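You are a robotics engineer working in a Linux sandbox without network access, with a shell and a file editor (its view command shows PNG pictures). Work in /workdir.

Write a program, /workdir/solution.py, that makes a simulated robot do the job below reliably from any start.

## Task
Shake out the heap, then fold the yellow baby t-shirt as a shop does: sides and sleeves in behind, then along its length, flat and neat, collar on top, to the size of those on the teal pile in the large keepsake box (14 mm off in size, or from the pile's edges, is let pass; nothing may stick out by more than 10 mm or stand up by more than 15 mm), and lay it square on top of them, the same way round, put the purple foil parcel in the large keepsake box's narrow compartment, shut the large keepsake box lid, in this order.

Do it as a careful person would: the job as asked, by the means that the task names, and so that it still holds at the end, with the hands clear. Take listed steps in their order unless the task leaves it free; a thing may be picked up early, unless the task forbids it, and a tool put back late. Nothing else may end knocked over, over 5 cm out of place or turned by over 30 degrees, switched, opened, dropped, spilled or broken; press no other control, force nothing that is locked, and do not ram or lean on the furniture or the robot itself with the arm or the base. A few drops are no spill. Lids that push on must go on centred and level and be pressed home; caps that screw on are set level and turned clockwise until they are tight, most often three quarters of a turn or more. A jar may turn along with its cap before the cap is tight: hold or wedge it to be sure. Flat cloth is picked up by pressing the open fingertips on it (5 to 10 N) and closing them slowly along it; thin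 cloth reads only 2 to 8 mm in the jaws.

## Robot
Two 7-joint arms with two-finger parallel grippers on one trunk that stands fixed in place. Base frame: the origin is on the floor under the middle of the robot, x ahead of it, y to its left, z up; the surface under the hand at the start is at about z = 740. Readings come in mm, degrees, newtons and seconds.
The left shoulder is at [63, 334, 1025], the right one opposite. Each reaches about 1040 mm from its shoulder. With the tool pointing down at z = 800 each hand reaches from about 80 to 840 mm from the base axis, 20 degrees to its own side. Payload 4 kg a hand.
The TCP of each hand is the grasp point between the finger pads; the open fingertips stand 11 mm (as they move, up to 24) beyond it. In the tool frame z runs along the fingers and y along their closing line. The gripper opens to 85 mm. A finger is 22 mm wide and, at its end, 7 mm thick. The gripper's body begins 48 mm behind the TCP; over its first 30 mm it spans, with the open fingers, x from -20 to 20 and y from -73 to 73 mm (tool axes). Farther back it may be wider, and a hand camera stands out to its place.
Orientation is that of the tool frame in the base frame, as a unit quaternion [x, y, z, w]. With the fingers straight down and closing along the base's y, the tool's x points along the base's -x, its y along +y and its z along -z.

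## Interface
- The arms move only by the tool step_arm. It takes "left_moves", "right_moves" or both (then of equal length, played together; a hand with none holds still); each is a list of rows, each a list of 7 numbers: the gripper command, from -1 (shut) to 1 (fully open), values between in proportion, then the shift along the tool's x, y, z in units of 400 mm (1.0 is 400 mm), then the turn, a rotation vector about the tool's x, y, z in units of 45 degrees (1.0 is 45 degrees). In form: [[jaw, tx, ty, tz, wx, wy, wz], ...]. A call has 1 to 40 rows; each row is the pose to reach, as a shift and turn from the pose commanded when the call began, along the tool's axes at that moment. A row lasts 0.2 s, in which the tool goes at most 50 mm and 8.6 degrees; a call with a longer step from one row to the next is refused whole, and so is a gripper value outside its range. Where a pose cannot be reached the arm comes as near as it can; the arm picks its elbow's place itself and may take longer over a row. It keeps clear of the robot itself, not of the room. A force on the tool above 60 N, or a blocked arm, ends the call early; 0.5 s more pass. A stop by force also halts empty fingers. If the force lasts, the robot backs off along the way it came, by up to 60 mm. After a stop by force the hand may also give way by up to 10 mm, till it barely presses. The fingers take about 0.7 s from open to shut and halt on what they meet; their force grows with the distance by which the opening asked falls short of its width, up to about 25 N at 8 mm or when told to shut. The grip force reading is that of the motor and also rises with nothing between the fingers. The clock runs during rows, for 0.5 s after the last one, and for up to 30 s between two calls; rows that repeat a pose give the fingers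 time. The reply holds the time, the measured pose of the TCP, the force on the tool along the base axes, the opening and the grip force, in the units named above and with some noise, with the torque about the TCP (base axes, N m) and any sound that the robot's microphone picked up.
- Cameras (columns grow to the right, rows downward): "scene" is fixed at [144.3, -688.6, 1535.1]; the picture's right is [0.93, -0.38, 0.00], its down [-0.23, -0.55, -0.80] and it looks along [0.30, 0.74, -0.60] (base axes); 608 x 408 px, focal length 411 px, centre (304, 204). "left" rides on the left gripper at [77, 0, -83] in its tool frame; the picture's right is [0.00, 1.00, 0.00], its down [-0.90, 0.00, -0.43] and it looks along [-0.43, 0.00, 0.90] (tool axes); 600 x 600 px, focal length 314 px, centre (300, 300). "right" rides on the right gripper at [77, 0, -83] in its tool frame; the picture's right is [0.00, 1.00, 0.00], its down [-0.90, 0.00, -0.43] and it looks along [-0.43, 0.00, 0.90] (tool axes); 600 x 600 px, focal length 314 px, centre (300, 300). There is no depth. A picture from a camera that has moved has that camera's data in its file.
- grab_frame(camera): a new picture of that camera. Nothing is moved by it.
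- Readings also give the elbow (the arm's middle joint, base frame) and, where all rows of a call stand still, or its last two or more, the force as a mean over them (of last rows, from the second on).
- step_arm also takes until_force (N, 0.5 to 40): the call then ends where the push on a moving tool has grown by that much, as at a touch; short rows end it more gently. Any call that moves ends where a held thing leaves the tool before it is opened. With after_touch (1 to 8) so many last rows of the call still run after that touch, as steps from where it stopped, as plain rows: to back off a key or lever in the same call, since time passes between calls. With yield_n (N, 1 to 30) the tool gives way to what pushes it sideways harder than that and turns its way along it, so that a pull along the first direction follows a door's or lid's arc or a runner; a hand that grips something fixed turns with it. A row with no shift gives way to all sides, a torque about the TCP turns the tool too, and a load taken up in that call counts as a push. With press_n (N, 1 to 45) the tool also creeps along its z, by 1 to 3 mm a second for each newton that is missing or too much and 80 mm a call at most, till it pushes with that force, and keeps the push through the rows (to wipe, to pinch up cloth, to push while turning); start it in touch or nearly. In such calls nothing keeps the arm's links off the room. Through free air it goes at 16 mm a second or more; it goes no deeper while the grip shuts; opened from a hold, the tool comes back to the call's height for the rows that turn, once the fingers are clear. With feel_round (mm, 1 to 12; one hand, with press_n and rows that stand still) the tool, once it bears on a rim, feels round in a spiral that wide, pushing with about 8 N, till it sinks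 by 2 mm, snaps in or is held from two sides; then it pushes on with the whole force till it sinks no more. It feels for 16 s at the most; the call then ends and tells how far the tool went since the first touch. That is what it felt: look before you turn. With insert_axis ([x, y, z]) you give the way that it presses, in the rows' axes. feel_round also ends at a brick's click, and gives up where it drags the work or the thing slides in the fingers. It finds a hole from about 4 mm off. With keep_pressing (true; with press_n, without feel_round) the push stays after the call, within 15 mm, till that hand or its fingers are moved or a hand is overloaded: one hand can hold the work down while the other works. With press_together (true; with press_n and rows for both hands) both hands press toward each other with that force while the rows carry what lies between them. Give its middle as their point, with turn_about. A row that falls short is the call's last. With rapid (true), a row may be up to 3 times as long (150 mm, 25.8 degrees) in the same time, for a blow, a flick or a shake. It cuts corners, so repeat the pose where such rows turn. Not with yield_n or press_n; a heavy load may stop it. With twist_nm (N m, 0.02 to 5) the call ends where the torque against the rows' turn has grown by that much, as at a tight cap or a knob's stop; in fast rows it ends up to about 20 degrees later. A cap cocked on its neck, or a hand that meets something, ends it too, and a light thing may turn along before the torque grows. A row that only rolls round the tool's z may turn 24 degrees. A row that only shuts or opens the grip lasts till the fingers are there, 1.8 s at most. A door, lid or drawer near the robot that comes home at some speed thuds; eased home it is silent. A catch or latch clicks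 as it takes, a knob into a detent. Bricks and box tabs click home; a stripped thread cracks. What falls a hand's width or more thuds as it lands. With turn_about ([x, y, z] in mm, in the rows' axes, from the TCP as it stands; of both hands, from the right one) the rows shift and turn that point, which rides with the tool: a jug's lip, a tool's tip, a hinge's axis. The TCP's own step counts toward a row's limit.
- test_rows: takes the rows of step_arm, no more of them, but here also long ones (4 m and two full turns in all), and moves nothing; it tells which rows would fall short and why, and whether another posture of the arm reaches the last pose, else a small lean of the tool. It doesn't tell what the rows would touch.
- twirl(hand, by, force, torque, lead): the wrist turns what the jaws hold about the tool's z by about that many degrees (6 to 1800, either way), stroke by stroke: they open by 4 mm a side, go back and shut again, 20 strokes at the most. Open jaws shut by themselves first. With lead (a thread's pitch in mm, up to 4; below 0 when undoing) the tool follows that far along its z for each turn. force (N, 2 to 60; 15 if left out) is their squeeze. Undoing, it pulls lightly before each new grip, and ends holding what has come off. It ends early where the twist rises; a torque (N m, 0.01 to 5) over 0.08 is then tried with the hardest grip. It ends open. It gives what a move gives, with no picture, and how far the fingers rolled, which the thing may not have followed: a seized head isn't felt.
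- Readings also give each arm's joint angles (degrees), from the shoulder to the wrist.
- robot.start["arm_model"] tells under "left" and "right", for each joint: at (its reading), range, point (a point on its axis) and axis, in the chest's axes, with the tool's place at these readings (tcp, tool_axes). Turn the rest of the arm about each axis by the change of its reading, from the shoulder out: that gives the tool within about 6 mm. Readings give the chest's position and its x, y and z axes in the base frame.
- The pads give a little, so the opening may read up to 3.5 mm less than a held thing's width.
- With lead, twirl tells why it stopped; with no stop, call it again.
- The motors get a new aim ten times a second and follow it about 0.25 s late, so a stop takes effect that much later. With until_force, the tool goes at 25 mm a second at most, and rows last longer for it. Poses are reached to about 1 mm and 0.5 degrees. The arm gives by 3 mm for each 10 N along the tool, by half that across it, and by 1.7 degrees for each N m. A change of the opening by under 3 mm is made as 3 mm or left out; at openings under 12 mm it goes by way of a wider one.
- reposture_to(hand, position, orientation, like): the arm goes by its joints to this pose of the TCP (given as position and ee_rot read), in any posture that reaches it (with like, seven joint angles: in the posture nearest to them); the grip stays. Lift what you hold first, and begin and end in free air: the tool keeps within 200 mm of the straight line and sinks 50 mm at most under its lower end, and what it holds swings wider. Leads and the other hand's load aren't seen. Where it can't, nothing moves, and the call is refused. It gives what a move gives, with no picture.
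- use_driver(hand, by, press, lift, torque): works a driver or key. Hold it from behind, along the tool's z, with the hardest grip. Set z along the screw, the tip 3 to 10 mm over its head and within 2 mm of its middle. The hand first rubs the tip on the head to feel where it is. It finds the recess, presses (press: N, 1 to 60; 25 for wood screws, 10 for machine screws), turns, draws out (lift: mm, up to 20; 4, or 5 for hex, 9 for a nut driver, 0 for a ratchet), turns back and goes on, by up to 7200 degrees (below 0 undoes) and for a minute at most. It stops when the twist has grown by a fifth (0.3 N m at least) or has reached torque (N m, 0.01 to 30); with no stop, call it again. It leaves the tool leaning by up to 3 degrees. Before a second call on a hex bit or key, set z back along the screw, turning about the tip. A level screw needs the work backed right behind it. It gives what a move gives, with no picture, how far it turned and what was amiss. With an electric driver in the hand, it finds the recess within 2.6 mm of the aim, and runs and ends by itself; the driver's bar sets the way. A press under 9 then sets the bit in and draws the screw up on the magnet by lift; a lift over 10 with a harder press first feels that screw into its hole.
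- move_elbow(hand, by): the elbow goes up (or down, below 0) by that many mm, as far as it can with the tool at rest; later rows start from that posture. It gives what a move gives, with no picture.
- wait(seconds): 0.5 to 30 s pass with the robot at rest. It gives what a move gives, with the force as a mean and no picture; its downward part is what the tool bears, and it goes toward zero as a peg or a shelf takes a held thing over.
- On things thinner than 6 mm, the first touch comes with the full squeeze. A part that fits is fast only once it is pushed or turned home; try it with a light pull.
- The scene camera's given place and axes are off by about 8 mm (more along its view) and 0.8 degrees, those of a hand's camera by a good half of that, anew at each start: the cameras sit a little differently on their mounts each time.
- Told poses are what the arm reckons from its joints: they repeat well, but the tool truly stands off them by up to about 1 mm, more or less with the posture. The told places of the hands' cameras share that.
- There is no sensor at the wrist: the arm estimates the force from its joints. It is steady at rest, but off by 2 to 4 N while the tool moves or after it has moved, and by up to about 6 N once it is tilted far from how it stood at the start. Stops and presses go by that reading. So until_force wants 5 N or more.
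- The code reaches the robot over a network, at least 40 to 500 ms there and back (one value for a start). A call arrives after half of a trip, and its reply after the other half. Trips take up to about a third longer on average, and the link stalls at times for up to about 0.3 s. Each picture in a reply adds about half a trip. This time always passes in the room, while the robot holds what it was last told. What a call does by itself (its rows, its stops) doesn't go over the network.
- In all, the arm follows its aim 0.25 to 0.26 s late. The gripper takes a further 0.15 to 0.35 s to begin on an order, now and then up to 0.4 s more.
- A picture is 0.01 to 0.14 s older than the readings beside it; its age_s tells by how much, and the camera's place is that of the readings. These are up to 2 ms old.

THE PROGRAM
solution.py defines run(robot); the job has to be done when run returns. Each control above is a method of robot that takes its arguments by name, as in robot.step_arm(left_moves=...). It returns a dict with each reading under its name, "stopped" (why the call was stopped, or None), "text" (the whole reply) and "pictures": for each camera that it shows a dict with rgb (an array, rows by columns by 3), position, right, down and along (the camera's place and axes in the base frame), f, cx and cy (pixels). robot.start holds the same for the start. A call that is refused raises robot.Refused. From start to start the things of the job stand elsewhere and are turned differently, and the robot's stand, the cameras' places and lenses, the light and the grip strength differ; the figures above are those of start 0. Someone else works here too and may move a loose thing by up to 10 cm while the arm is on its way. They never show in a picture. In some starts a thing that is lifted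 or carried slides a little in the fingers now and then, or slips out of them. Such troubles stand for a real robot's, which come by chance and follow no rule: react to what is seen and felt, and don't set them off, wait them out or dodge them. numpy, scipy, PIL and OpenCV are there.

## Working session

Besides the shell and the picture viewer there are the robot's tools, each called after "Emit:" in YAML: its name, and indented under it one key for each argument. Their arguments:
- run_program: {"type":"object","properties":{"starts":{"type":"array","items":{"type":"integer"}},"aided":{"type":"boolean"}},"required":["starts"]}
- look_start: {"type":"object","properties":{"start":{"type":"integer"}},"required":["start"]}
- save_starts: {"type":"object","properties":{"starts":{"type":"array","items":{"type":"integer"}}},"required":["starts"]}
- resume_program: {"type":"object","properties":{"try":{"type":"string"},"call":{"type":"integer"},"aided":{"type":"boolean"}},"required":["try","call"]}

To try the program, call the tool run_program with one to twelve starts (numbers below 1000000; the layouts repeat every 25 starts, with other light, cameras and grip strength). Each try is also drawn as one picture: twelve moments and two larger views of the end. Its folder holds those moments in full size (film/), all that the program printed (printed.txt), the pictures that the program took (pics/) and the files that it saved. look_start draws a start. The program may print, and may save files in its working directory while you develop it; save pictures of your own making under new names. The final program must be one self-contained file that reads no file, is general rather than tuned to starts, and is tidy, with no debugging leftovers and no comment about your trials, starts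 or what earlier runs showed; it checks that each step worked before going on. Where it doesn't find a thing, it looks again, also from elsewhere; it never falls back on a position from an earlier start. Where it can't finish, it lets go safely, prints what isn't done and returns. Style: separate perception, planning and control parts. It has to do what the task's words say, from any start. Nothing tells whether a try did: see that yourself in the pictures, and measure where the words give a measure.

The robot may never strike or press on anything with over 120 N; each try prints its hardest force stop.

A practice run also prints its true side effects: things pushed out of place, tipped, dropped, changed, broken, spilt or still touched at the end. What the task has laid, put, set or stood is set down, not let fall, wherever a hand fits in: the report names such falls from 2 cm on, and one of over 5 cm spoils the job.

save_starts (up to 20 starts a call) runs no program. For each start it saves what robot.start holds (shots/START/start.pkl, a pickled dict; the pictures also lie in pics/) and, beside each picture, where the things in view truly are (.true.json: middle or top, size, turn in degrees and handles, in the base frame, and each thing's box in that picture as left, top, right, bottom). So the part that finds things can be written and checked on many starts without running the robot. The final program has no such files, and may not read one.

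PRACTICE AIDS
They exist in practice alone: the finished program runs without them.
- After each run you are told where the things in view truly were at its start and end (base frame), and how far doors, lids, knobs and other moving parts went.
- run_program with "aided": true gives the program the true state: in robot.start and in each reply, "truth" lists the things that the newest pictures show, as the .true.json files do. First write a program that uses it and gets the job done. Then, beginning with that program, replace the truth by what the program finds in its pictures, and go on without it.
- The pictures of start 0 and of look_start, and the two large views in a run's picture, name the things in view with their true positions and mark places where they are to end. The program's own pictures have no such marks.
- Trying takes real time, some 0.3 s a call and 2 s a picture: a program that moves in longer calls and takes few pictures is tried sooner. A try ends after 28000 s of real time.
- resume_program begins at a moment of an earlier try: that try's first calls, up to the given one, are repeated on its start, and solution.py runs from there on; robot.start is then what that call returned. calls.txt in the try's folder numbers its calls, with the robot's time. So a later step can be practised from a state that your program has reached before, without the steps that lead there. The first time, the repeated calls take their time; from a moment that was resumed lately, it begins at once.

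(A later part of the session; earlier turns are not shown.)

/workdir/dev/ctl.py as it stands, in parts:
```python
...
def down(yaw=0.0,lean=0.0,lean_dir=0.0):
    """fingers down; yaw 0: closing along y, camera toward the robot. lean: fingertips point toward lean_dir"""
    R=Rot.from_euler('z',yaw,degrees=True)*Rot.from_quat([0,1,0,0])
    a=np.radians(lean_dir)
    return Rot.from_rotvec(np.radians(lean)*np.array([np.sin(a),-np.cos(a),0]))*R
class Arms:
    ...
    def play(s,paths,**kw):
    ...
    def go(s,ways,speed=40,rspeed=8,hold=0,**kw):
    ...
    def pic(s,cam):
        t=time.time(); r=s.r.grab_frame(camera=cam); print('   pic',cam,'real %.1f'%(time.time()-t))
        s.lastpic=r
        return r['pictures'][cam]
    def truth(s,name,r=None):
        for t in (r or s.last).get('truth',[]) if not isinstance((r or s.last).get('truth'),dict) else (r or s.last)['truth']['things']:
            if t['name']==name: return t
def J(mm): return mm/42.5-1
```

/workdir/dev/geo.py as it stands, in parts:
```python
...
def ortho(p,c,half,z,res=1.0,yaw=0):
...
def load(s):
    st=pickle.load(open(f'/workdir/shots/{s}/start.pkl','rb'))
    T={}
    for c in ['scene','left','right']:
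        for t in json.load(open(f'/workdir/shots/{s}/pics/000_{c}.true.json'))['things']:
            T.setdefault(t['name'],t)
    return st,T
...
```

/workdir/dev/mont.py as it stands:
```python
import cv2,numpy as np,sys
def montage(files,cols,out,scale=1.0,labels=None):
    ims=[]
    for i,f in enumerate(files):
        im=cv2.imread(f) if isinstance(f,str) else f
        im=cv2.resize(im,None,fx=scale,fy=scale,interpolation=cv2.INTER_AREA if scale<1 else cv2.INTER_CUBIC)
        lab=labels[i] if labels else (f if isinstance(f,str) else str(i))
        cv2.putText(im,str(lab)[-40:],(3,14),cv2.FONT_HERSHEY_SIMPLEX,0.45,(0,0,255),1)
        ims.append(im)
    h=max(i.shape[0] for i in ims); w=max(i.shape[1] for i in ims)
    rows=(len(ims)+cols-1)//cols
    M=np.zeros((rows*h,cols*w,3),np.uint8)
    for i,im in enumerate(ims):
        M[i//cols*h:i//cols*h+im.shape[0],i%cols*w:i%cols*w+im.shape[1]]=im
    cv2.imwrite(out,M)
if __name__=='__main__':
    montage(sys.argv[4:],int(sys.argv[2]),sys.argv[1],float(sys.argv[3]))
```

View /workdir/runs/003_start0/film.png

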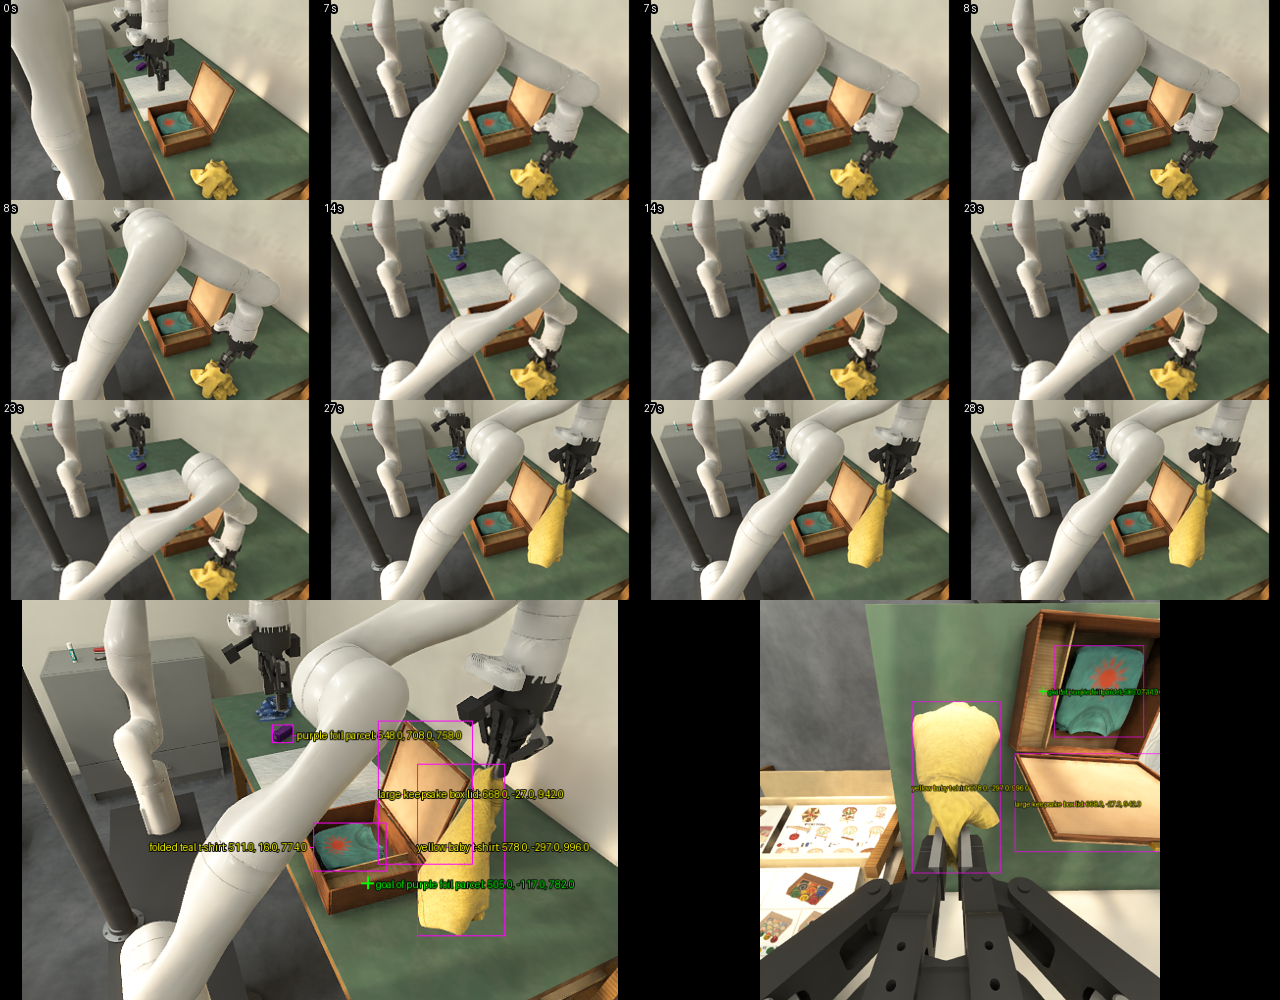

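View /workdir/view/a.png

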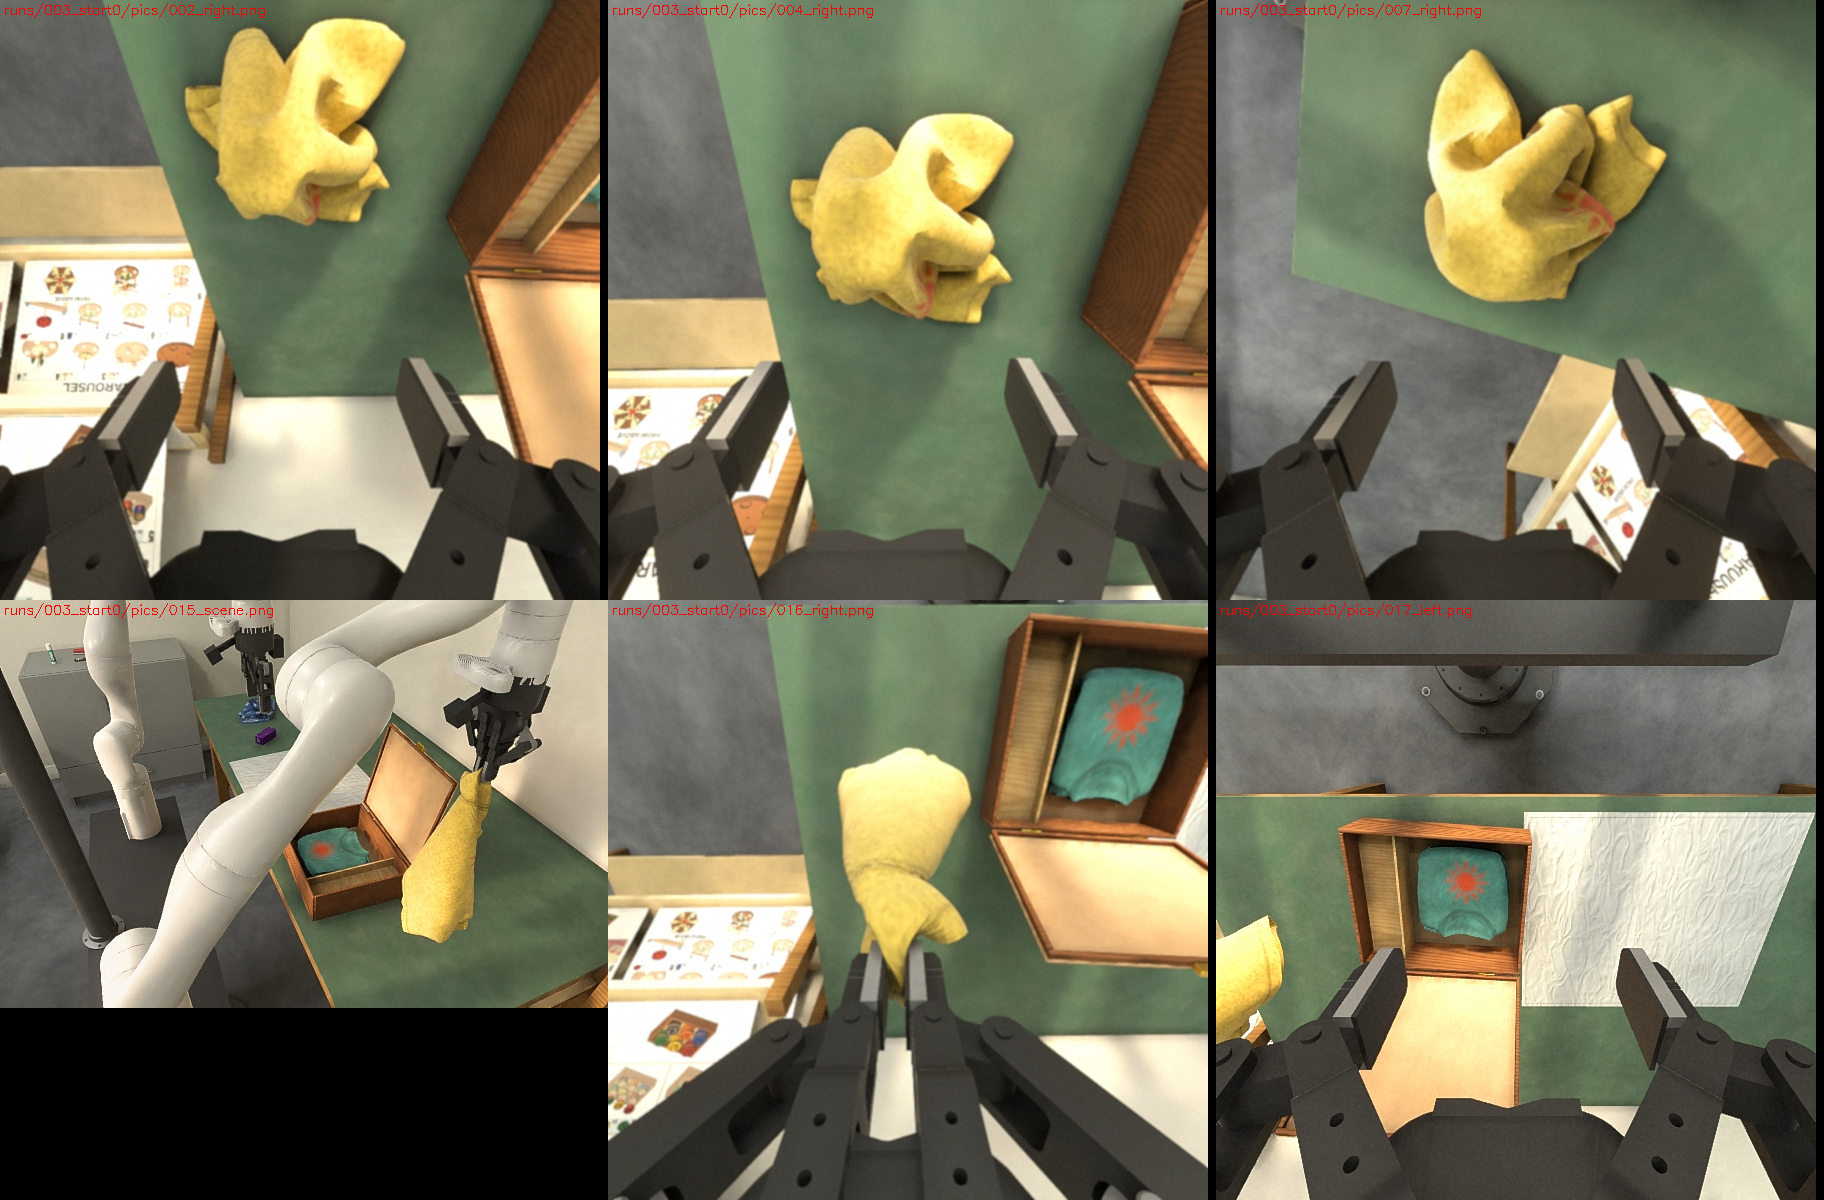

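```bash
cd /workdir; cat > dev/t2.py <<'E'
import sys; sys.path.insert(0,'dev')
from geo import *; from mont import montage
ims=[];labs=[]
for s in range(25):
    st,T=load(s)
    res=5
    c=(550,0)
    im=ortho(st['pictures']['scene'],c,(550,1100),740,res)
    for cam in ['right','left']:
        p=dict(st['pictures'][cam]); rgb=p['rgb'].copy(); rgb[345:]=0; p['rgb']=rgb
        o=ortho(p,c,(550,1100),740,res); m=cv2.erode((o.max(2)>0).astype(np.uint8),np.ones((3,3)))>0
        im[m]=o[m]
    f=lambda x,y:(int((1100-y)/res),int((1100-x)/res))
    for sy in (334,-334):
        cv2.circle(im,f(63,sy),int(730/res),(255,0,0),1)
    cv2.line(im,f(0,0),f(1100,0),(0,0,255),1); cv2.line(im,f(500,-1100),f(500,1100),(0,0,255),1)
    ims.append(im); labs.append(str(s))
montage(ims,4,'view/a.png',1,labs)
E
python3 dev/t2.py
```

```text
(no output)
```

View /workdir/view/a.png

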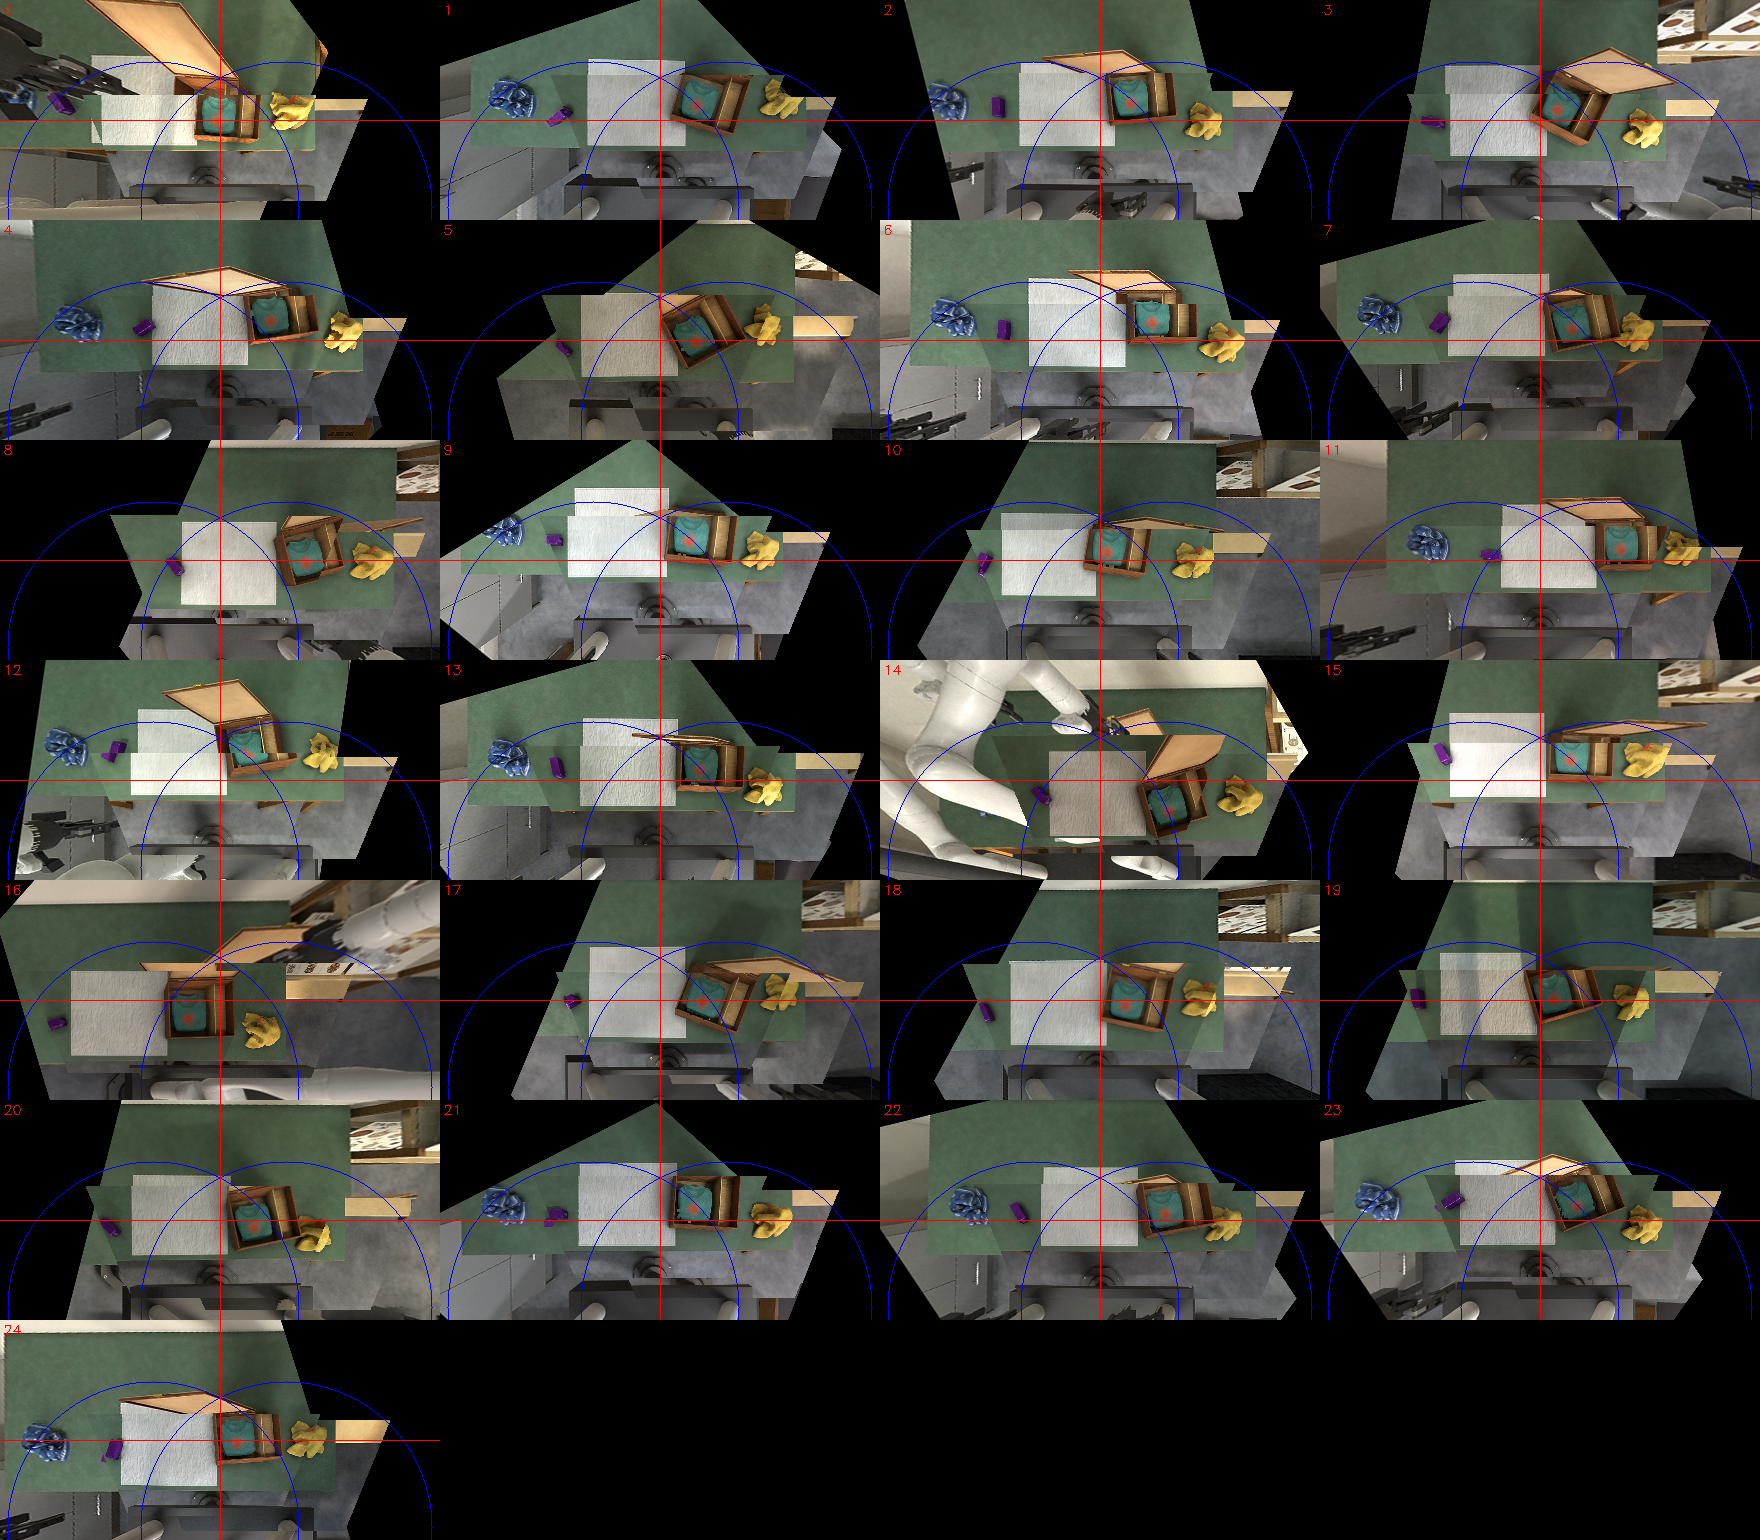

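```bash
cd /workdir; cat >> dev/ctl.py <<'E'
def frame(z,x):
    z=np.asarray(z,float); z=z/np.linalg.norm(z); x=np.asarray(x,float); x=x-z*(x@z); x/=np.linalg.norm(x)
    return Rot.from_matrix(np.stack([x,np.cross(z,x),z],1))
def hdir(a): return np.array([np.cos(np.radians(a)),np.sin(np.radians(a)),0.])
def cam_to(psi,lean=0,lean_dir=0): return down(psi+180,lean,lean_dir)
def startno():
    import os,re
    return int(re.search(r'start(\d+)',os.getcwd()).group(1))
def tipext(w): return 24-13*(w/85)**2.2
def yawway(a0,a1,**k):
    n=int(max(1,np.ceil(abs(a1-a0)/60))); return [a0+(a1-a0)*i/n for i in range(1,n+1)]
def shirt(A,cam):
    A.pic(cam); t=A.truth('yellow baby t-shirt',A.lastpic)
    print('      ',t and {k:t[k] for k in ('own_corners','neck','lies_open','top_z','centre')}); return t
E
cat > solution.py <<'E'
import sys,os; sys.path.insert(0,'/workdir/dev')
from ctl import *
def run(robot):
    print(time.time(), os.getcwd())
    A=Arms(robot); V={4:0,17:1,22:2,6:3}[startno()]
    t=A.truth('yellow baby t-shirt'); c=np.array(t['centre']); n=np.array(t['neck'])-c; hy=np.degrees(np.arctan2(n[1],n[0]))
    u,v=hdir(hy),hdir(hy+90)
    loc,ang=[((2,92),20),((-12,88),20),((-28,84),20),((85,-5),90)][V]
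    g=c+u*loc[0]+v*loc[1]
    psi=hy+ang+90      # camera direction; closing line at hy+ang
    if psi>90: psi-=180
    print('heap yaw',hy,'psi',psi,g)
    p0=A.p['right']; way=yawway(180,psi); K=len(way)
    top=np.array([g[0]-60,g[1]-30,1000.])
    A.go({'right':[(p0+(top-p0)*np.array([(i+1)/K,min(1,2*(i+1)/K),max(0,2*(i+1)/K-1)]),cam_to(a),J(40)) for i,a in enumerate(way)],
          'left':[(A.p['left']+(np.array([400,420,1150])-A.p['left'])*(i+1)/K,None,1) for i in range(K)]})
    A.pic('right')
    A.go({'right':[([g[0],g[1],900],None,None),([g[0],g[1],785],None,None)]})
    A.pic('right')
    A.go({'right':[([g[0],g[1],763],None,None)]},speed=11,hold=2)
    p=np.array([g[0],g[1],763.]);R=A.R['right']
    A.play({'right':[(p+[0,0,0.3*i],R,J(40*(1-i/5))) for i in range(1,6)]+[(p+[0,0,1.5+.1*i],R,-1) for i in range(3)]})
    A.pic('right')
    R1=cam_to(psi,45,60); R2=cam_to(psi,70,70)
    A.go({'right':[([g[0]-20,g[1],900],None,None),([420,g[1],1200],R1,None),([420,-250,1300],R2,None),([450,50,1300],R2,None)],
          'left':[(None,cam_to(-180,0),None),([420,420,1120],cam_to(-150,30,-90),None),([450,400,1050],cam_to(-120,60,-90),None),([450,350,1000],cam_to(-90,90,-90),None)]},speed=45,hold=4)
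    print(A.last['text'])
    shirt(A,'left'); A.pic('scene')
    for a in (40,-30):
        A.go({'right':[(None,cam_to(psi+a-70,70,a),None)]},hold=3)
        shirt(A,'left')
    print(time.time())
E
```

```text
(no output)
```

Emit:
run_program:
  starts: [4,17,22,6]
  aided: true

```text
start 4: the program ran to its end; ended at 37 s after 14 calls; force stops 0; side effects: baby tee is still touched; picture: runs/004_start4/film.png
truly, at the start (base frame, mm): yellow baby t-shirt middle [523.0, -605.0, 772.0], its own corners (two of the hem, then the upper outer ends) [[495.0, -545.0, 742.0], [504.0, -586.0, 742.0], [462.0, -677.0, 745.0], [620.0, -582.0, 741.0]], the middle of its top edge [556.0, -690.0, 749.0], 25% lying open; purple foil parcel middle [555.0, 375.0, 758.0], turned 124.0 degrees; large keepsake box's narrow compartment top [626.0, -361.0, 782.0], turned -82.0 degrees; large keepsake box lid middle [766.0, -239.0, 942.0], turned to 102.0 degrees (shut 0.0, open 102.0)
truly, at the end (base frame, mm): yellow baby t-shirt middle [477.0, 41.0, 1089.0], its own corners (two of the hem, then the upper outer ends) [[431.0, 69.0, 1055.0], [492.0, 3.0, 919.0], [467.0, 49.0, 913.0], [472.0, 35.0, 1286.0]], the middle of its top edge [429.0, 77.0, 1090.0], 14% lying open; purple foil parcel middle [555.0, 375.0, 758.0], turned 124.0 degrees; large keepsake box's narrow compartment top [626.0, -361.0, 782.0], turned -82.0 degrees; large keepsake box lid middle [766.0, -239.0, 942.0], turned to 102.0 degrees (shut 0.0, open 102.0)
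truly, parts that move: large keepsake box lid turns from 0 (shut) to 102 (open) degrees: 102 at the start, 102 to 102 on the way, 102 at the end
609.48718516 -573.56806078  772.        ]
[5.2|5] step 18 rows {} real 5.4  r p[548.7, -603.9, 999.4] F[0.5, 1.9, 1.2] w40.3 g0.2 l p[399.6, 420.3, 1150.4] F[-0.1, -0.5, -2.4] w85.2 g0.1
   pic right real 2.4
[7.9|13] step 7 rows {} real 5.4  r p[609.1, -573.6, 785.4] F[0.5, 0.5, 1.2] w40.3 g0.1
   pic right real 2.7
[10.2|29] step 5 rows {} real 13.0  r p[610.1, -574.1, 765.6] F[0.1, 0.2, 4.8] w40.8 g1.1
[18.0|97] step 8 rows {} real 68.3  r p[609.9, -573.0, 767.1] F[-1.5, 3.7, 8.5] w7.2 g3.2
   pic right real 4.0
[25.3|149] step 30 rows {} real 48.1  r p[448.9, 49.6, 1295.4] F[1.2, -0.8, 0.6] w3.6 g22.5 l p[450.2, 349.7, 1000.2] F[-3.4, 3.9, -2.6] w85.2 g0.0
t: 25.3
left_position: [450.2, 349.7, 1000.2]
left_ee_rot: [0.499, -0.5, 0.5, 0.5]
left_ft_force: [-3.4, 3.9, -2.6]
left_mean force: [-3.23, 3.88, -2.76]
left_moment: [-0.21, 0.02, 0.41]
left_gripper_width: 85.2
left_grip_force: 0.0
left_joint angles: [-70.5, 71.8, -56.9, 91.8, -25.6, 81.6, 122.2]
left_elbow: [185.0, 707.7, 1160.9]
right_position: [448.9, 49.6, 1295.4]
right_ee_rot: [0.768, 0.288, 0.373, -0.434]
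right_ft_force: [1.2, -0.8, 0.6]
right_mean force: [1.3, -0.37, 0.96]
right_moment: [-0.04, 0.46, 0.24]
right_gripper_width: 3.6
right_grip_force: 22.5
right_joint angles: [59.0, -1.9, 37.9, 99.5, -69.0, 48.5, 54.0]
right_elbow: [61.2, -341.9, 1445.0]
left joints allow a turn about the tool's z of: [130.0, -330.0]
right joints allow a turn about the tool's z of: [230.0, -120.0]
chest position: [-0.2, -0.1, 1024.6]
chest axes: [[1.0, 0.0, 0.0], [0.0, 1.0, 0.0], [0.0, 0.0, 1.0]]
   pic left real 4.9
       {'own_corners': [[420.0, 40.0, 1055.0], [485.0, 122.0, 921.0], [430.0, 100.0, 913.0], [458.0, 73.0, 1285.0]], 'neck': [418.0, 36.0, 1088.0], 'lies_open': 0.15, 'top_z': 1308.0, 'centre': [449.0, 94.0, 1090.0]}
   pic scene real 4.2
[29.5|183] step 7 rows {} real 24.1  r p[449.1, 49.9, 1295.3] F[-0.8, 0.4, 0.6] w3.6 g22.7
   pic left real 3.2
       {'own_corners': [[420.0, 42.0, 1055.0], [505.0, 73.0, 919.0], [452.0, 69.0, 913.0], [469.0, 66.0, 1285.0]], 'neck': [413.0, 43.0, 1090.0], 'lies_open': 0.14, 'top_z': 1307.0, 'centre': [465.0, 75.0, 1089.0]}
[36.8|257] step 12 rows {} real 70.8  r p[449.0, 49.7, 1295.4] F[-1.5, 0.1, 0.5] w3.6 g22.8
   pic left real 5.6
       {'own_corners': [[432.0, 71.0, 1055.0], [493.0, 6.0, 919.0], [471.0, 53.0, 913.0], [472.0, 35.0, 1286.0]], 'neck': [429.0, 78.0, 1090.0], 'lies_open': 0.14, 'top_z': 1308.0, 'centre': [479.0, 42.0, 1089.0]}
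1798360180.1853294

start 17: the program crashed; ended at 9 s after 6 calls; force stops 0; side effects: none; picture: runs/004_start17/film.png
truly, at the start (base frame, mm): yellow baby t-shirt middle [530.0, -593.0, 772.0], its own corners (two of the hem, then the upper outer ends) [[496.0, -535.0, 742.0], [509.0, -576.0, 742.0], [477.0, -670.0, 745.0], [624.0, -560.0, 741.0]], the middle of its top edge [572.0, -674.0, 749.0], 25% lying open; purple foil parcel middle [484.0, 436.0, 758.0], turned 119.0 degrees; large keepsake box's narrow compartment top [465.0, -341.0, 782.0], turned -111.0 degrees; large keepsake box lid middle [647.0, -302.0, 942.0], turned to 102.0 degrees (shut 0.0, open 102.0)
truly, at the end (base frame, mm): yellow baby t-shirt middle [530.0, -593.0, 772.0], its own corners (two of the hem, then the upper outer ends) [[496.0, -535.0, 742.0], [509.0, -576.0, 742.0], [477.0, -670.0, 745.0], [624.0, -560.0, 741.0]], the middle of its top edge [572.0, -674.0, 749.0], 25% lying open; purple foil parcel middle [484.0, 436.0, 758.0], turned 119.0 degrees; large keepsake box's narrow compartment top [465.0, -341.0, 782.0], turned -111.0 degrees; large keepsake box lid middle [647.0, -302.0, 942.0], turned to 102.0 degrees (shut 0.0, open 102.0); large keepsake box middle [501.0, -246.0, 782.0], turned -111.0 degrees; folded teal t-shirt middle [510.0, -215.0, 774.0], turned -111.0 degrees; folded teal t-shirt middle [513.0, -224.0, 754.0], turned -111.0 degrees
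truly, parts that move: large keepsake box lid turns from 0 (shut) to 102 (open) degrees: 102 at the start, 102 to 102 on the way, 102 at the end
1798359918.5092607 /workdir/runs/004_start17
heap yaw -62.59242456218159 psi 47.40757543781841 [ 602.59859279 -541.83903515  772.        ]
[4.0|4] step 18 rows {} real 4.5  r p[441.1, -553.9, 1142.0] F[0.4, 1.6, 2.3] w40.3 g0.1 l p[387.0, 206.2, 1162.9] F[-1.7, -0.6, -1.5] w85.1 g0.0
   pic right real 1.3
[5.8|8] step 11 rows {} real 1.8  r p[519.8, -548.5, 1020.1] F[2.2, -0.7, 1.6] w40.3 g0.0
   pic right real 2.0
[8.5|12] step 27 rows {} real 2.9  r p[547.6, -546.5, 927.5] F[-0.9, 1.6, 2.6] w40.3 g0.1
Traceback (most recent call last):
  File "solution.py", line 22, in run
    A.play({'right':[(p+[0,0,0.3*i],R,J(40*(1-i/5))) for i in range(1,6)]+[(p+[0,0,1.5+.1*i],R,-1) for i in range(3)]})
    ~~~~~~^^^^^^^^^^^^^^^^^^^^^^^^^^^^^^^^^^^^^^^^^^^^^^^^^^^^^^^^^^^^^^^^^^^^^^^^^^^^^^^^^^^^^^^^^^^^^^^^^^^^^^^^^^^^^
  File "/workdir/dev/ctl.py", line 30, in play
    s.last=s.r.step_arm(**a,**kw)
           ~~~~~~~~~~~~^^^^^^^^^^
Refused: row 1 steps farther than a row can; nothing moved

start 22: the program ran to its end; ended at 18 s after 14 calls; force stops 0; side effects: baby tee is still touched; picture: runs/004_start22/film.png
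truly, at the start (base frame, mm): yellow baby t-shirt middle [473.0, -601.0, 772.0], its own corners (two of the hem, then the upper outer ends) [[431.0, -550.0, 742.0], [450.0, -587.0, 742.0], [434.0, -685.0, 745.0], [561.0, -553.0, 741.0]], the middle of its top edge [528.0, -674.0, 749.0], 25% lying open; purple foil parcel middle [526.0, 393.0, 758.0], turned -150.0 degrees; large keepsake box's narrow compartment top [573.0, -426.0, 782.0], turned -80.0 degrees; large keepsake box lid middle [709.0, -298.0, 942.0], turned to 102.0 degrees (shut 0.0, open 102.0)
truly, at the end (base frame, mm): yellow baby t-shirt middle [462.0, -591.0, 801.0], its own corners (two of the hem, then the upper outer ends) [[458.0, -544.0, 742.0], [452.0, -586.0, 742.0], [440.0, -685.0, 748.0], [521.0, -532.0, 910.0]], the middle of its top edge [531.0, -614.0, 753.0], 21% lying open; purple foil parcel middle [526.0, 393.0, 758.0], turned -150.0 degrees; large keepsake box's narrow compartment top [573.0, -426.0, 782.0], turned -80.0 degrees; large keepsake box lid middle [709.0, -298.0, 942.0], turned to 102.0 degrees (shut 0.0, open 102.0); large keepsake box middle [555.0, -326.0, 782.0], turned -80.0 degrees; folded teal t-shirt middle [546.0, -295.0, 774.0], turned -79.0 degrees; folded teal t-shirt middle [552.0, -289.0, 754.0], turned -80.0 degrees
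truly, parts that move: large keepsake box lid turns from 0 (shut) to 102 (open) degrees: 102 at the start, 102 to 102 on the way, 102 at the end
 0.2] w40.0 g0.1 l p[390.1, 252.2, 1185.4] F[-1.4, 0.0, 0.8] w85.2 g0.0
   pic right real 1.9
[6.1|12] step 10 rows {} real 6.6  r p[525.1, -527.8, 784.1] F[-1.0, 1.0, -0.1] w40.0 g0.1
   pic right real 5.6
[8.2|33] step 4 rows {} real 15.5  r p[523.5, -528.2, 766.6] F[1.0, 0.6, 5.2] w40.0 g0.1
[11.5|65] step 8 rows {} real 32.1  r p[522.1, -529.3, 766.5] F[-3.2, -2.3, 11.3] w3.6 g35.4
   pic right real 4.5
[14.0|90] step 30 rows {} real 20.1  r p[489.4, -528.4, 942.4] F[0.3, -0.6, -1.2] w3.6 g35.4 l p[397.4, 289.9, 1170.1] F[-0.4, 0.6, 0.2] w85.2 g0.2
t: 14.0
left_position: [397.4, 289.9, 1170.1]
left_ee_rot: [-0.057, 0.997, -0.058, -0.017]
left_ft_force: [-0.4, 0.6, 0.2]
left_moment: [-0.06, 0.03, 0.08]
left_gripper_width: 85.2
left_grip_force: 0.2
left_joint angles: [12.1, 4.2, 13.0, 79.8, -7.7, 97.6, 173.4]
left_elbow: [93.0, 328.9, 1443.9]
right_position: [489.4, -528.4, 942.4]
right_ee_rot: [0.644, 0.762, 0.054, -0.032]
right_ft_force: [0.3, -0.6, -1.2]
right_moment: [0.05, 0.04, -0.06]
right_gripper_width: 3.6
right_grip_force: 35.4
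right_joint angles: [10.4, 72.6, 111.4, 89.7, -73.5, 117.5, -175.3]
right_elbow: [458.9, -271.0, 1145.1]
right hand out of reach, approached as far as the arm can: row 5 (row 5: joint 6, 7 at its end (1 is at the shoulder); short by 20.0 mm and 4.0 degrees)
left joints allow a turn about the tool's z of: [0.0, -350.0]
right joints allow a turn about the tool's z of: [0.0, -360.0]
chest position: [0.1, 0.3, 1025.0]
chest axes: [[1.0, 0.0, 0.0], [0.0, 1.0, -0.0001], [0.0, 0.0001, 1.0]]
   pic left real 3.5
       {'own_corners': [[458.0, -544.0, 742.0], [452.0, -586.0, 742.0], [440.0, -685.0, 748.0], [523.0, -531.0, 911.0]], 'neck': [532.0, -615.0, 754.0], 'lies_open': 0.21, 'top_z': 935.0, 'centre': [463.0, -591.0, 802.0]}
   pic scene real 4.5
[15.8|106] step 15 rows {} real 8.0  r p[488.2, -528.3, 941.3] F[0.5, -1.0, -0.7] w3.6 g36.0
   pic left real 3.0
       {'own_corners': [[458.0, -544.0, 742.0], [452.0, -586.0, 742.0], [440.0, -685.0, 748.0], [521.0, -531.0, 910.0]], 'neck': [531.0, -614.0, 753.0], 'lies_open': 0.21, 'top_z': 934.0, 'centre': [463.0, -591.0, 801.0]}
[17.2|118] step 22 rows {} real 9.4  r p[487.3, -528.7, 941.0] F[-0.1, 0.2, 0.1] w3.6 g35.7
   pic left real 3.5
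       {'own_corners': [[458.0, -544.0, 742.0], [452.0, -586.0, 742.0], [440.0, -685.0, 748.0], [521.0, -532.0, 910.0]], 'neck': [531.0, -614.0, 753.0], 'lies_open': 0.21, 'top_z': 934.0, 'centre': [462.0, -591.0, 801.0]}
1798360037.7567964

start 6: the program crashed; ended at 7 s after 6 calls; force stops 0; side effects: none; picture: runs/004_start6/film.png
truly, at the start (base frame, mm): yellow baby t-shirt middle [478.0, -602.0, 772.0], its own corners (two of the hem, then the upper outer ends) [[464.0, -537.0, 742.0], [464.0, -579.0, 742.0], [404.0, -659.0, 745.0], [578.0, -599.0, 741.0]], the middle of its top edge [494.0, -692.0, 749.0], 25% lying open; purple foil parcel middle [541.0, 458.0, 758.0], turned -4.0 degrees; large keepsake box's narrow compartment top [608.0, -382.0, 782.0], turned -89.0 degrees; large keepsake box lid middle [763.0, -279.0, 942.0], turned to 102.0 degrees (shut 0.0, open 102.0)
truly, at the end (base frame, mm): yellow baby t-shirt middle [478.0, -602.0, 772.0], its own corners (two of the hem, then the upper outer ends) [[464.0, -537.0, 742.0], [464.0, -579.0, 742.0], [404.0, -659.0, 745.0], [578.0, -599.0, 741.0]], the middle of its top edge [494.0, -692.0, 749.0], 25% lying open; purple foil parcel middle [541.0, 458.0, 758.0], turned -4.0 degrees; large keepsake box's narrow compartment top [608.0, -382.0, 782.0], turned -89.0 degrees; large keepsake box lid middle [763.0, -279.0, 942.0], turned to 102.0 degrees (shut 0.0, open 102.0)
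truly, parts that move: large keepsake box lid turns from 0 (shut) to 102 (open) degrees: 102 at the start, 102 to 102 on the way, 102 at the end
1798359917.344706 /workdir/runs/004_start6
heap yaw -79.91940201245768 psi -79.91940201245768 [ 487.95502091 -686.56297984  772.        ]
[3.1|4] step 35 rows {} real 3.8  r p[362.2, -562.8, 1177.1] F[2.2, 0.8, 1.0] w40.4 g0.0 l p[383.1, 146.9, 1210.9] F[2.8, -1.7, -1.0] w85.2 g0.0
   pic right real 2.2
[4.5|7] step 12 rows {} real 1.4  r p[398.2, -596.9, 1094.0] F[1.9, 2.0, -0.5] w40.4 g0.0
   pic right real 1.5
[6.4|11] step 35 rows {} real 2.2  r p[409.2, -605.4, 1053.6] F[1.1, 0.2, 2.0] w40.4 g0.2
Traceback (most recent call last):
  File "solution.py", line 22, in run
    A.play({'right':[(p+[0,0,0.3*i],R,J(40*(1-i/5))) for i in range(1,6)]+[(p+[0,0,1.5+.1*i],R,-1) for i in range(3)]})
    ~~~~~~^^^^^^^^^^^^^^^^^^^^^^^^^^^^^^^^^^^^^^^^^^^^^^^^^^^^^^^^^^^^^^^^^^^^^^^^^^^^^^^^^^^^^^^^^^^^^^^^^^^^^^^^^^^^^
  File "/workdir/dev/ctl.py", line 30, in play
    s.last=s.r.step_arm(**a,**kw)
           ~~~~~~~~~~~~^^^^^^^^^^
Refused: row 1 steps farther than a row can; nothing moved
```

```bash
cd /workdir; ls runs; for d in runs/*_start{4,17,22,6}; do echo $d; grep -E '^\[|^1|own_c|heap|reach' $d/printed.txt | cut -c1-260; done
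```

```text
003_start0
004_start17
004_start22
004_start4
004_start6
runs/004_start4
1798359918.0490973 /workdir/runs/004_start4
heap yaw -68.78203042322139 psi 41.217969576778614 [ 609.48718516 -573.56806078  772.        ]
[5.2|5] step 18 rows {} real 5.4  r p[548.7, -603.9, 999.4] F[0.5, 1.9, 1.2] w40.3 g0.2 l p[399.6, 420.3, 1150.4] F[-0.1, -0.5, -2.4] w85.2 g0.1
[7.9|13] step 7 rows {} real 5.4  r p[609.1, -573.6, 785.4] F[0.5, 0.5, 1.2] w40.3 g0.1
[10.2|29] step 5 rows {} real 13.0  r p[610.1, -574.1, 765.6] F[0.1, 0.2, 4.8] w40.8 g1.1
[18.0|97] step 8 rows {} real 68.3  r p[609.9, -573.0, 767.1] F[-1.5, 3.7, 8.5] w7.2 g3.2
[25.3|149] step 30 rows {} real 48.1  r p[448.9, 49.6, 1295.4] F[1.2, -0.8, 0.6] w3.6 g22.5 l p[450.2, 349.7, 1000.2] F[-3.4, 3.9, -2.6] w85.2 g0.0
       {'own_corners': [[420.0, 40.0, 1055.0], [485.0, 122.0, 921.0], [430.0, 100.0, 913.0], [458.0, 73.0, 1285.0]], 'neck': [418.0, 36.0, 1088.0], 'lies_open': 0.15, 'top_z': 1308.0, 'centre': [449.0, 94.0, 1090.0]}
[29.5|183] step 7 rows {} real 24.1  r p[449.1, 49.9, 1295.3] F[-0.8, 0.4, 0.6] w3.6 g22.7
       {'own_corners': [[420.0, 42.0, 1055.0], [505.0, 73.0, 919.0], [452.0, 69.0, 913.0], [469.0, 66.0, 1285.0]], 'neck': [413.0, 43.0, 1090.0], 'lies_open': 0.14, 'top_z': 1307.0, 'centre': [465.0, 75.0, 1089.0]}
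[36.8|257] step 12 rows {} real 70.8  r p[449.0, 49.7, 1295.4] F[-1.5, 0.1, 0.5] w3.6 g22.8
       {'own_corners': [[432.0, 71.0, 1055.0], [493.0, 6.0, 919.0], [471.0, 53.0, 913.0], [472.0, 35.0, 1286.0]], 'neck': [429.0, 78.0, 1090.0], 'lies_open': 0.14, 'top_z': 1308.0, 'centre': [479.0, 42.0, 1089.0]}
1798360180.1853294
runs/004_start17
1798359918.5092607 /workdir/runs/004_start17
heap yaw -62.59242456218159 psi 47.40757543781841 [ 602.59859279 -541.83903515  772.        ]
[4.0|4] step 18 rows {} real 4.5  r p[441.1, -553.9, 1142.0] F[0.4, 1.6, 2.3] w40.3 g0.1 l p[387.0, 206.2, 1162.9] F[-1.7, -0.6, -1.5] w85.1 g0.0
[5.8|8] step 11 rows {} real 1.8  r p[519.8, -548.5, 1020.1] F[2.2, -0.7, 1.6] w40.3 g0.0
[8.5|12] step 27 rows {} real 2.9  r p[547.6, -546.5, 927.5] F[-0.9, 1.6, 2.6] w40.3 g0.1
runs/004_start22
1798359916.0869908 /workdir/runs/004_start22
heap yaw -53.00472885729286 psi 56.99527114270714 [ 523.24057994 -528.08989009  772.        ]
[2.9|3] step 18 rows {} real 3.4  r p[420.4, -548.0, 1149.6] F[1.4, -0.8, 0.2] w40.0 g0.1 l p[390.1, 252.2, 1185.4] F[-1.4, 0.0, 0.8] w85.2 g0.0
[6.1|12] step 10 rows {} real 6.6  r p[525.1, -527.8, 784.1] F[-1.0, 1.0, -0.1] w40.0 g0.1
[8.2|33] step 4 rows {} real 15.5  r p[523.5, -528.2, 766.6] F[1.0, 0.6, 5.2] w40.0 g0.1
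[11.5|65] step 8 rows {} real 32.1  r p[522.1, -529.3, 766.5] F[-3.2, -2.3, 11.3] w3.6 g35.4
[14.0|90] step 30 rows {} real 20.1  r p[489.4, -528.4, 942.4] F[0.3, -0.6, -1.2] w3.6 g35.4 l p[397.4, 289.9, 1170.1] F[-0.4, 0.6, 0.2] w85.2 g0.2
right hand out of reach, approached as far as the arm can: row 5 (row 5: joint 6, 7 at its end (1 is at the shoulder); short by 20.0 mm and 4.0 degrees)
       {'own_corners': [[458.0, -544.0, 742.0], [452.0, -586.0, 742.0], [440.0, -685.0, 748.0], [523.0, -531.0, 911.0]], 'neck': [532.0, -615.0, 754.0], 'lies_open': 0.21, 'top_z': 935.0, 'centre': [463.0, -591.0, 802.0]}
[15.8|106] step 15 rows {} real 8.0  r p[488.2, -528.3, 941.3] F[0.5, -1.0, -0.7] w3.6 g36.0
       {'own_corners': [[458.0, -544.0, 742.0], [452.0, -586.0, 742.0], [440.0, -685.0, 748.0], [521.0, -531.0, 910.0]], 'neck': [531.0, -614.0, 753.0], 'lies_open': 0.21, 'top_z': 934.0, 'centre': [463.0, -591.0, 801.0]}
[17.2|118] step 22 rows {} real 9.4  r p[487.3, -528.7, 941.0] F[-0.1, 0.2, 0.1] w3.6 g35.7
       {'own_corners': [[458.0, -544.0, 742.0], [452.0, -586.0, 742.0], [440.0, -685.0, 748.0], [521.0, -532.0, 910.0]], 'neck': [531.0, -614.0, 753.0], 'lies_open': 0.21, 'top_z': 934.0, 'centre': [462.0, -591.0, 801.0]}
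1798360037.7567964
runs/004_start6
1798359917.344706 /workdir/runs/004_start6
heap yaw -79.91940201245768 psi -79.91940201245768 [ 487.95502091 -686.56297984  772.        ]
[3.1|4] step 35 rows {} real 3.8  r p[362.2, -562.8, 1177.1] F[2.2, 0.8, 1.0] w40.4 g0.0 l p[383.1, 146.9, 1210.9] F[2.8, -1.7, -1.0] w85.2 g0.0
[4.5|7] step 12 rows {} real 1.4  r p[398.2, -596.9, 1094.0] F[1.9, 2.0, -0.5] w40.4 g0.0
[6.4|11] step 35 rows {} real 2.2  r p[409.2, -605.4, 1053.6] F[1.1, 0.2, 2.0] w40.4 g0.2
```

```bash
cd /workdir; ls runs/004_start4/pics/*.png; python3 dev/mont.py view/a.png 3 1.0 $(ls runs/004_start4/pics/*.png | tail -n 7 | grep -v -E 'xxx' | sed -n '2,7p')
```

```text
runs/004_start4/pics/000_left.png
runs/004_start4/pics/000_right.png
runs/004_start4/pics/000_scene.png
runs/004_start4/pics/003_right.png
runs/004_start4/pics/005_right.png
runs/004_start4/pics/010_right.png
runs/004_start4/pics/013_left.png
runs/004_start4/pics/014_scene.png
runs/004_start4/pics/016_left.png
runs/004_start4/pics/019_left.png
```

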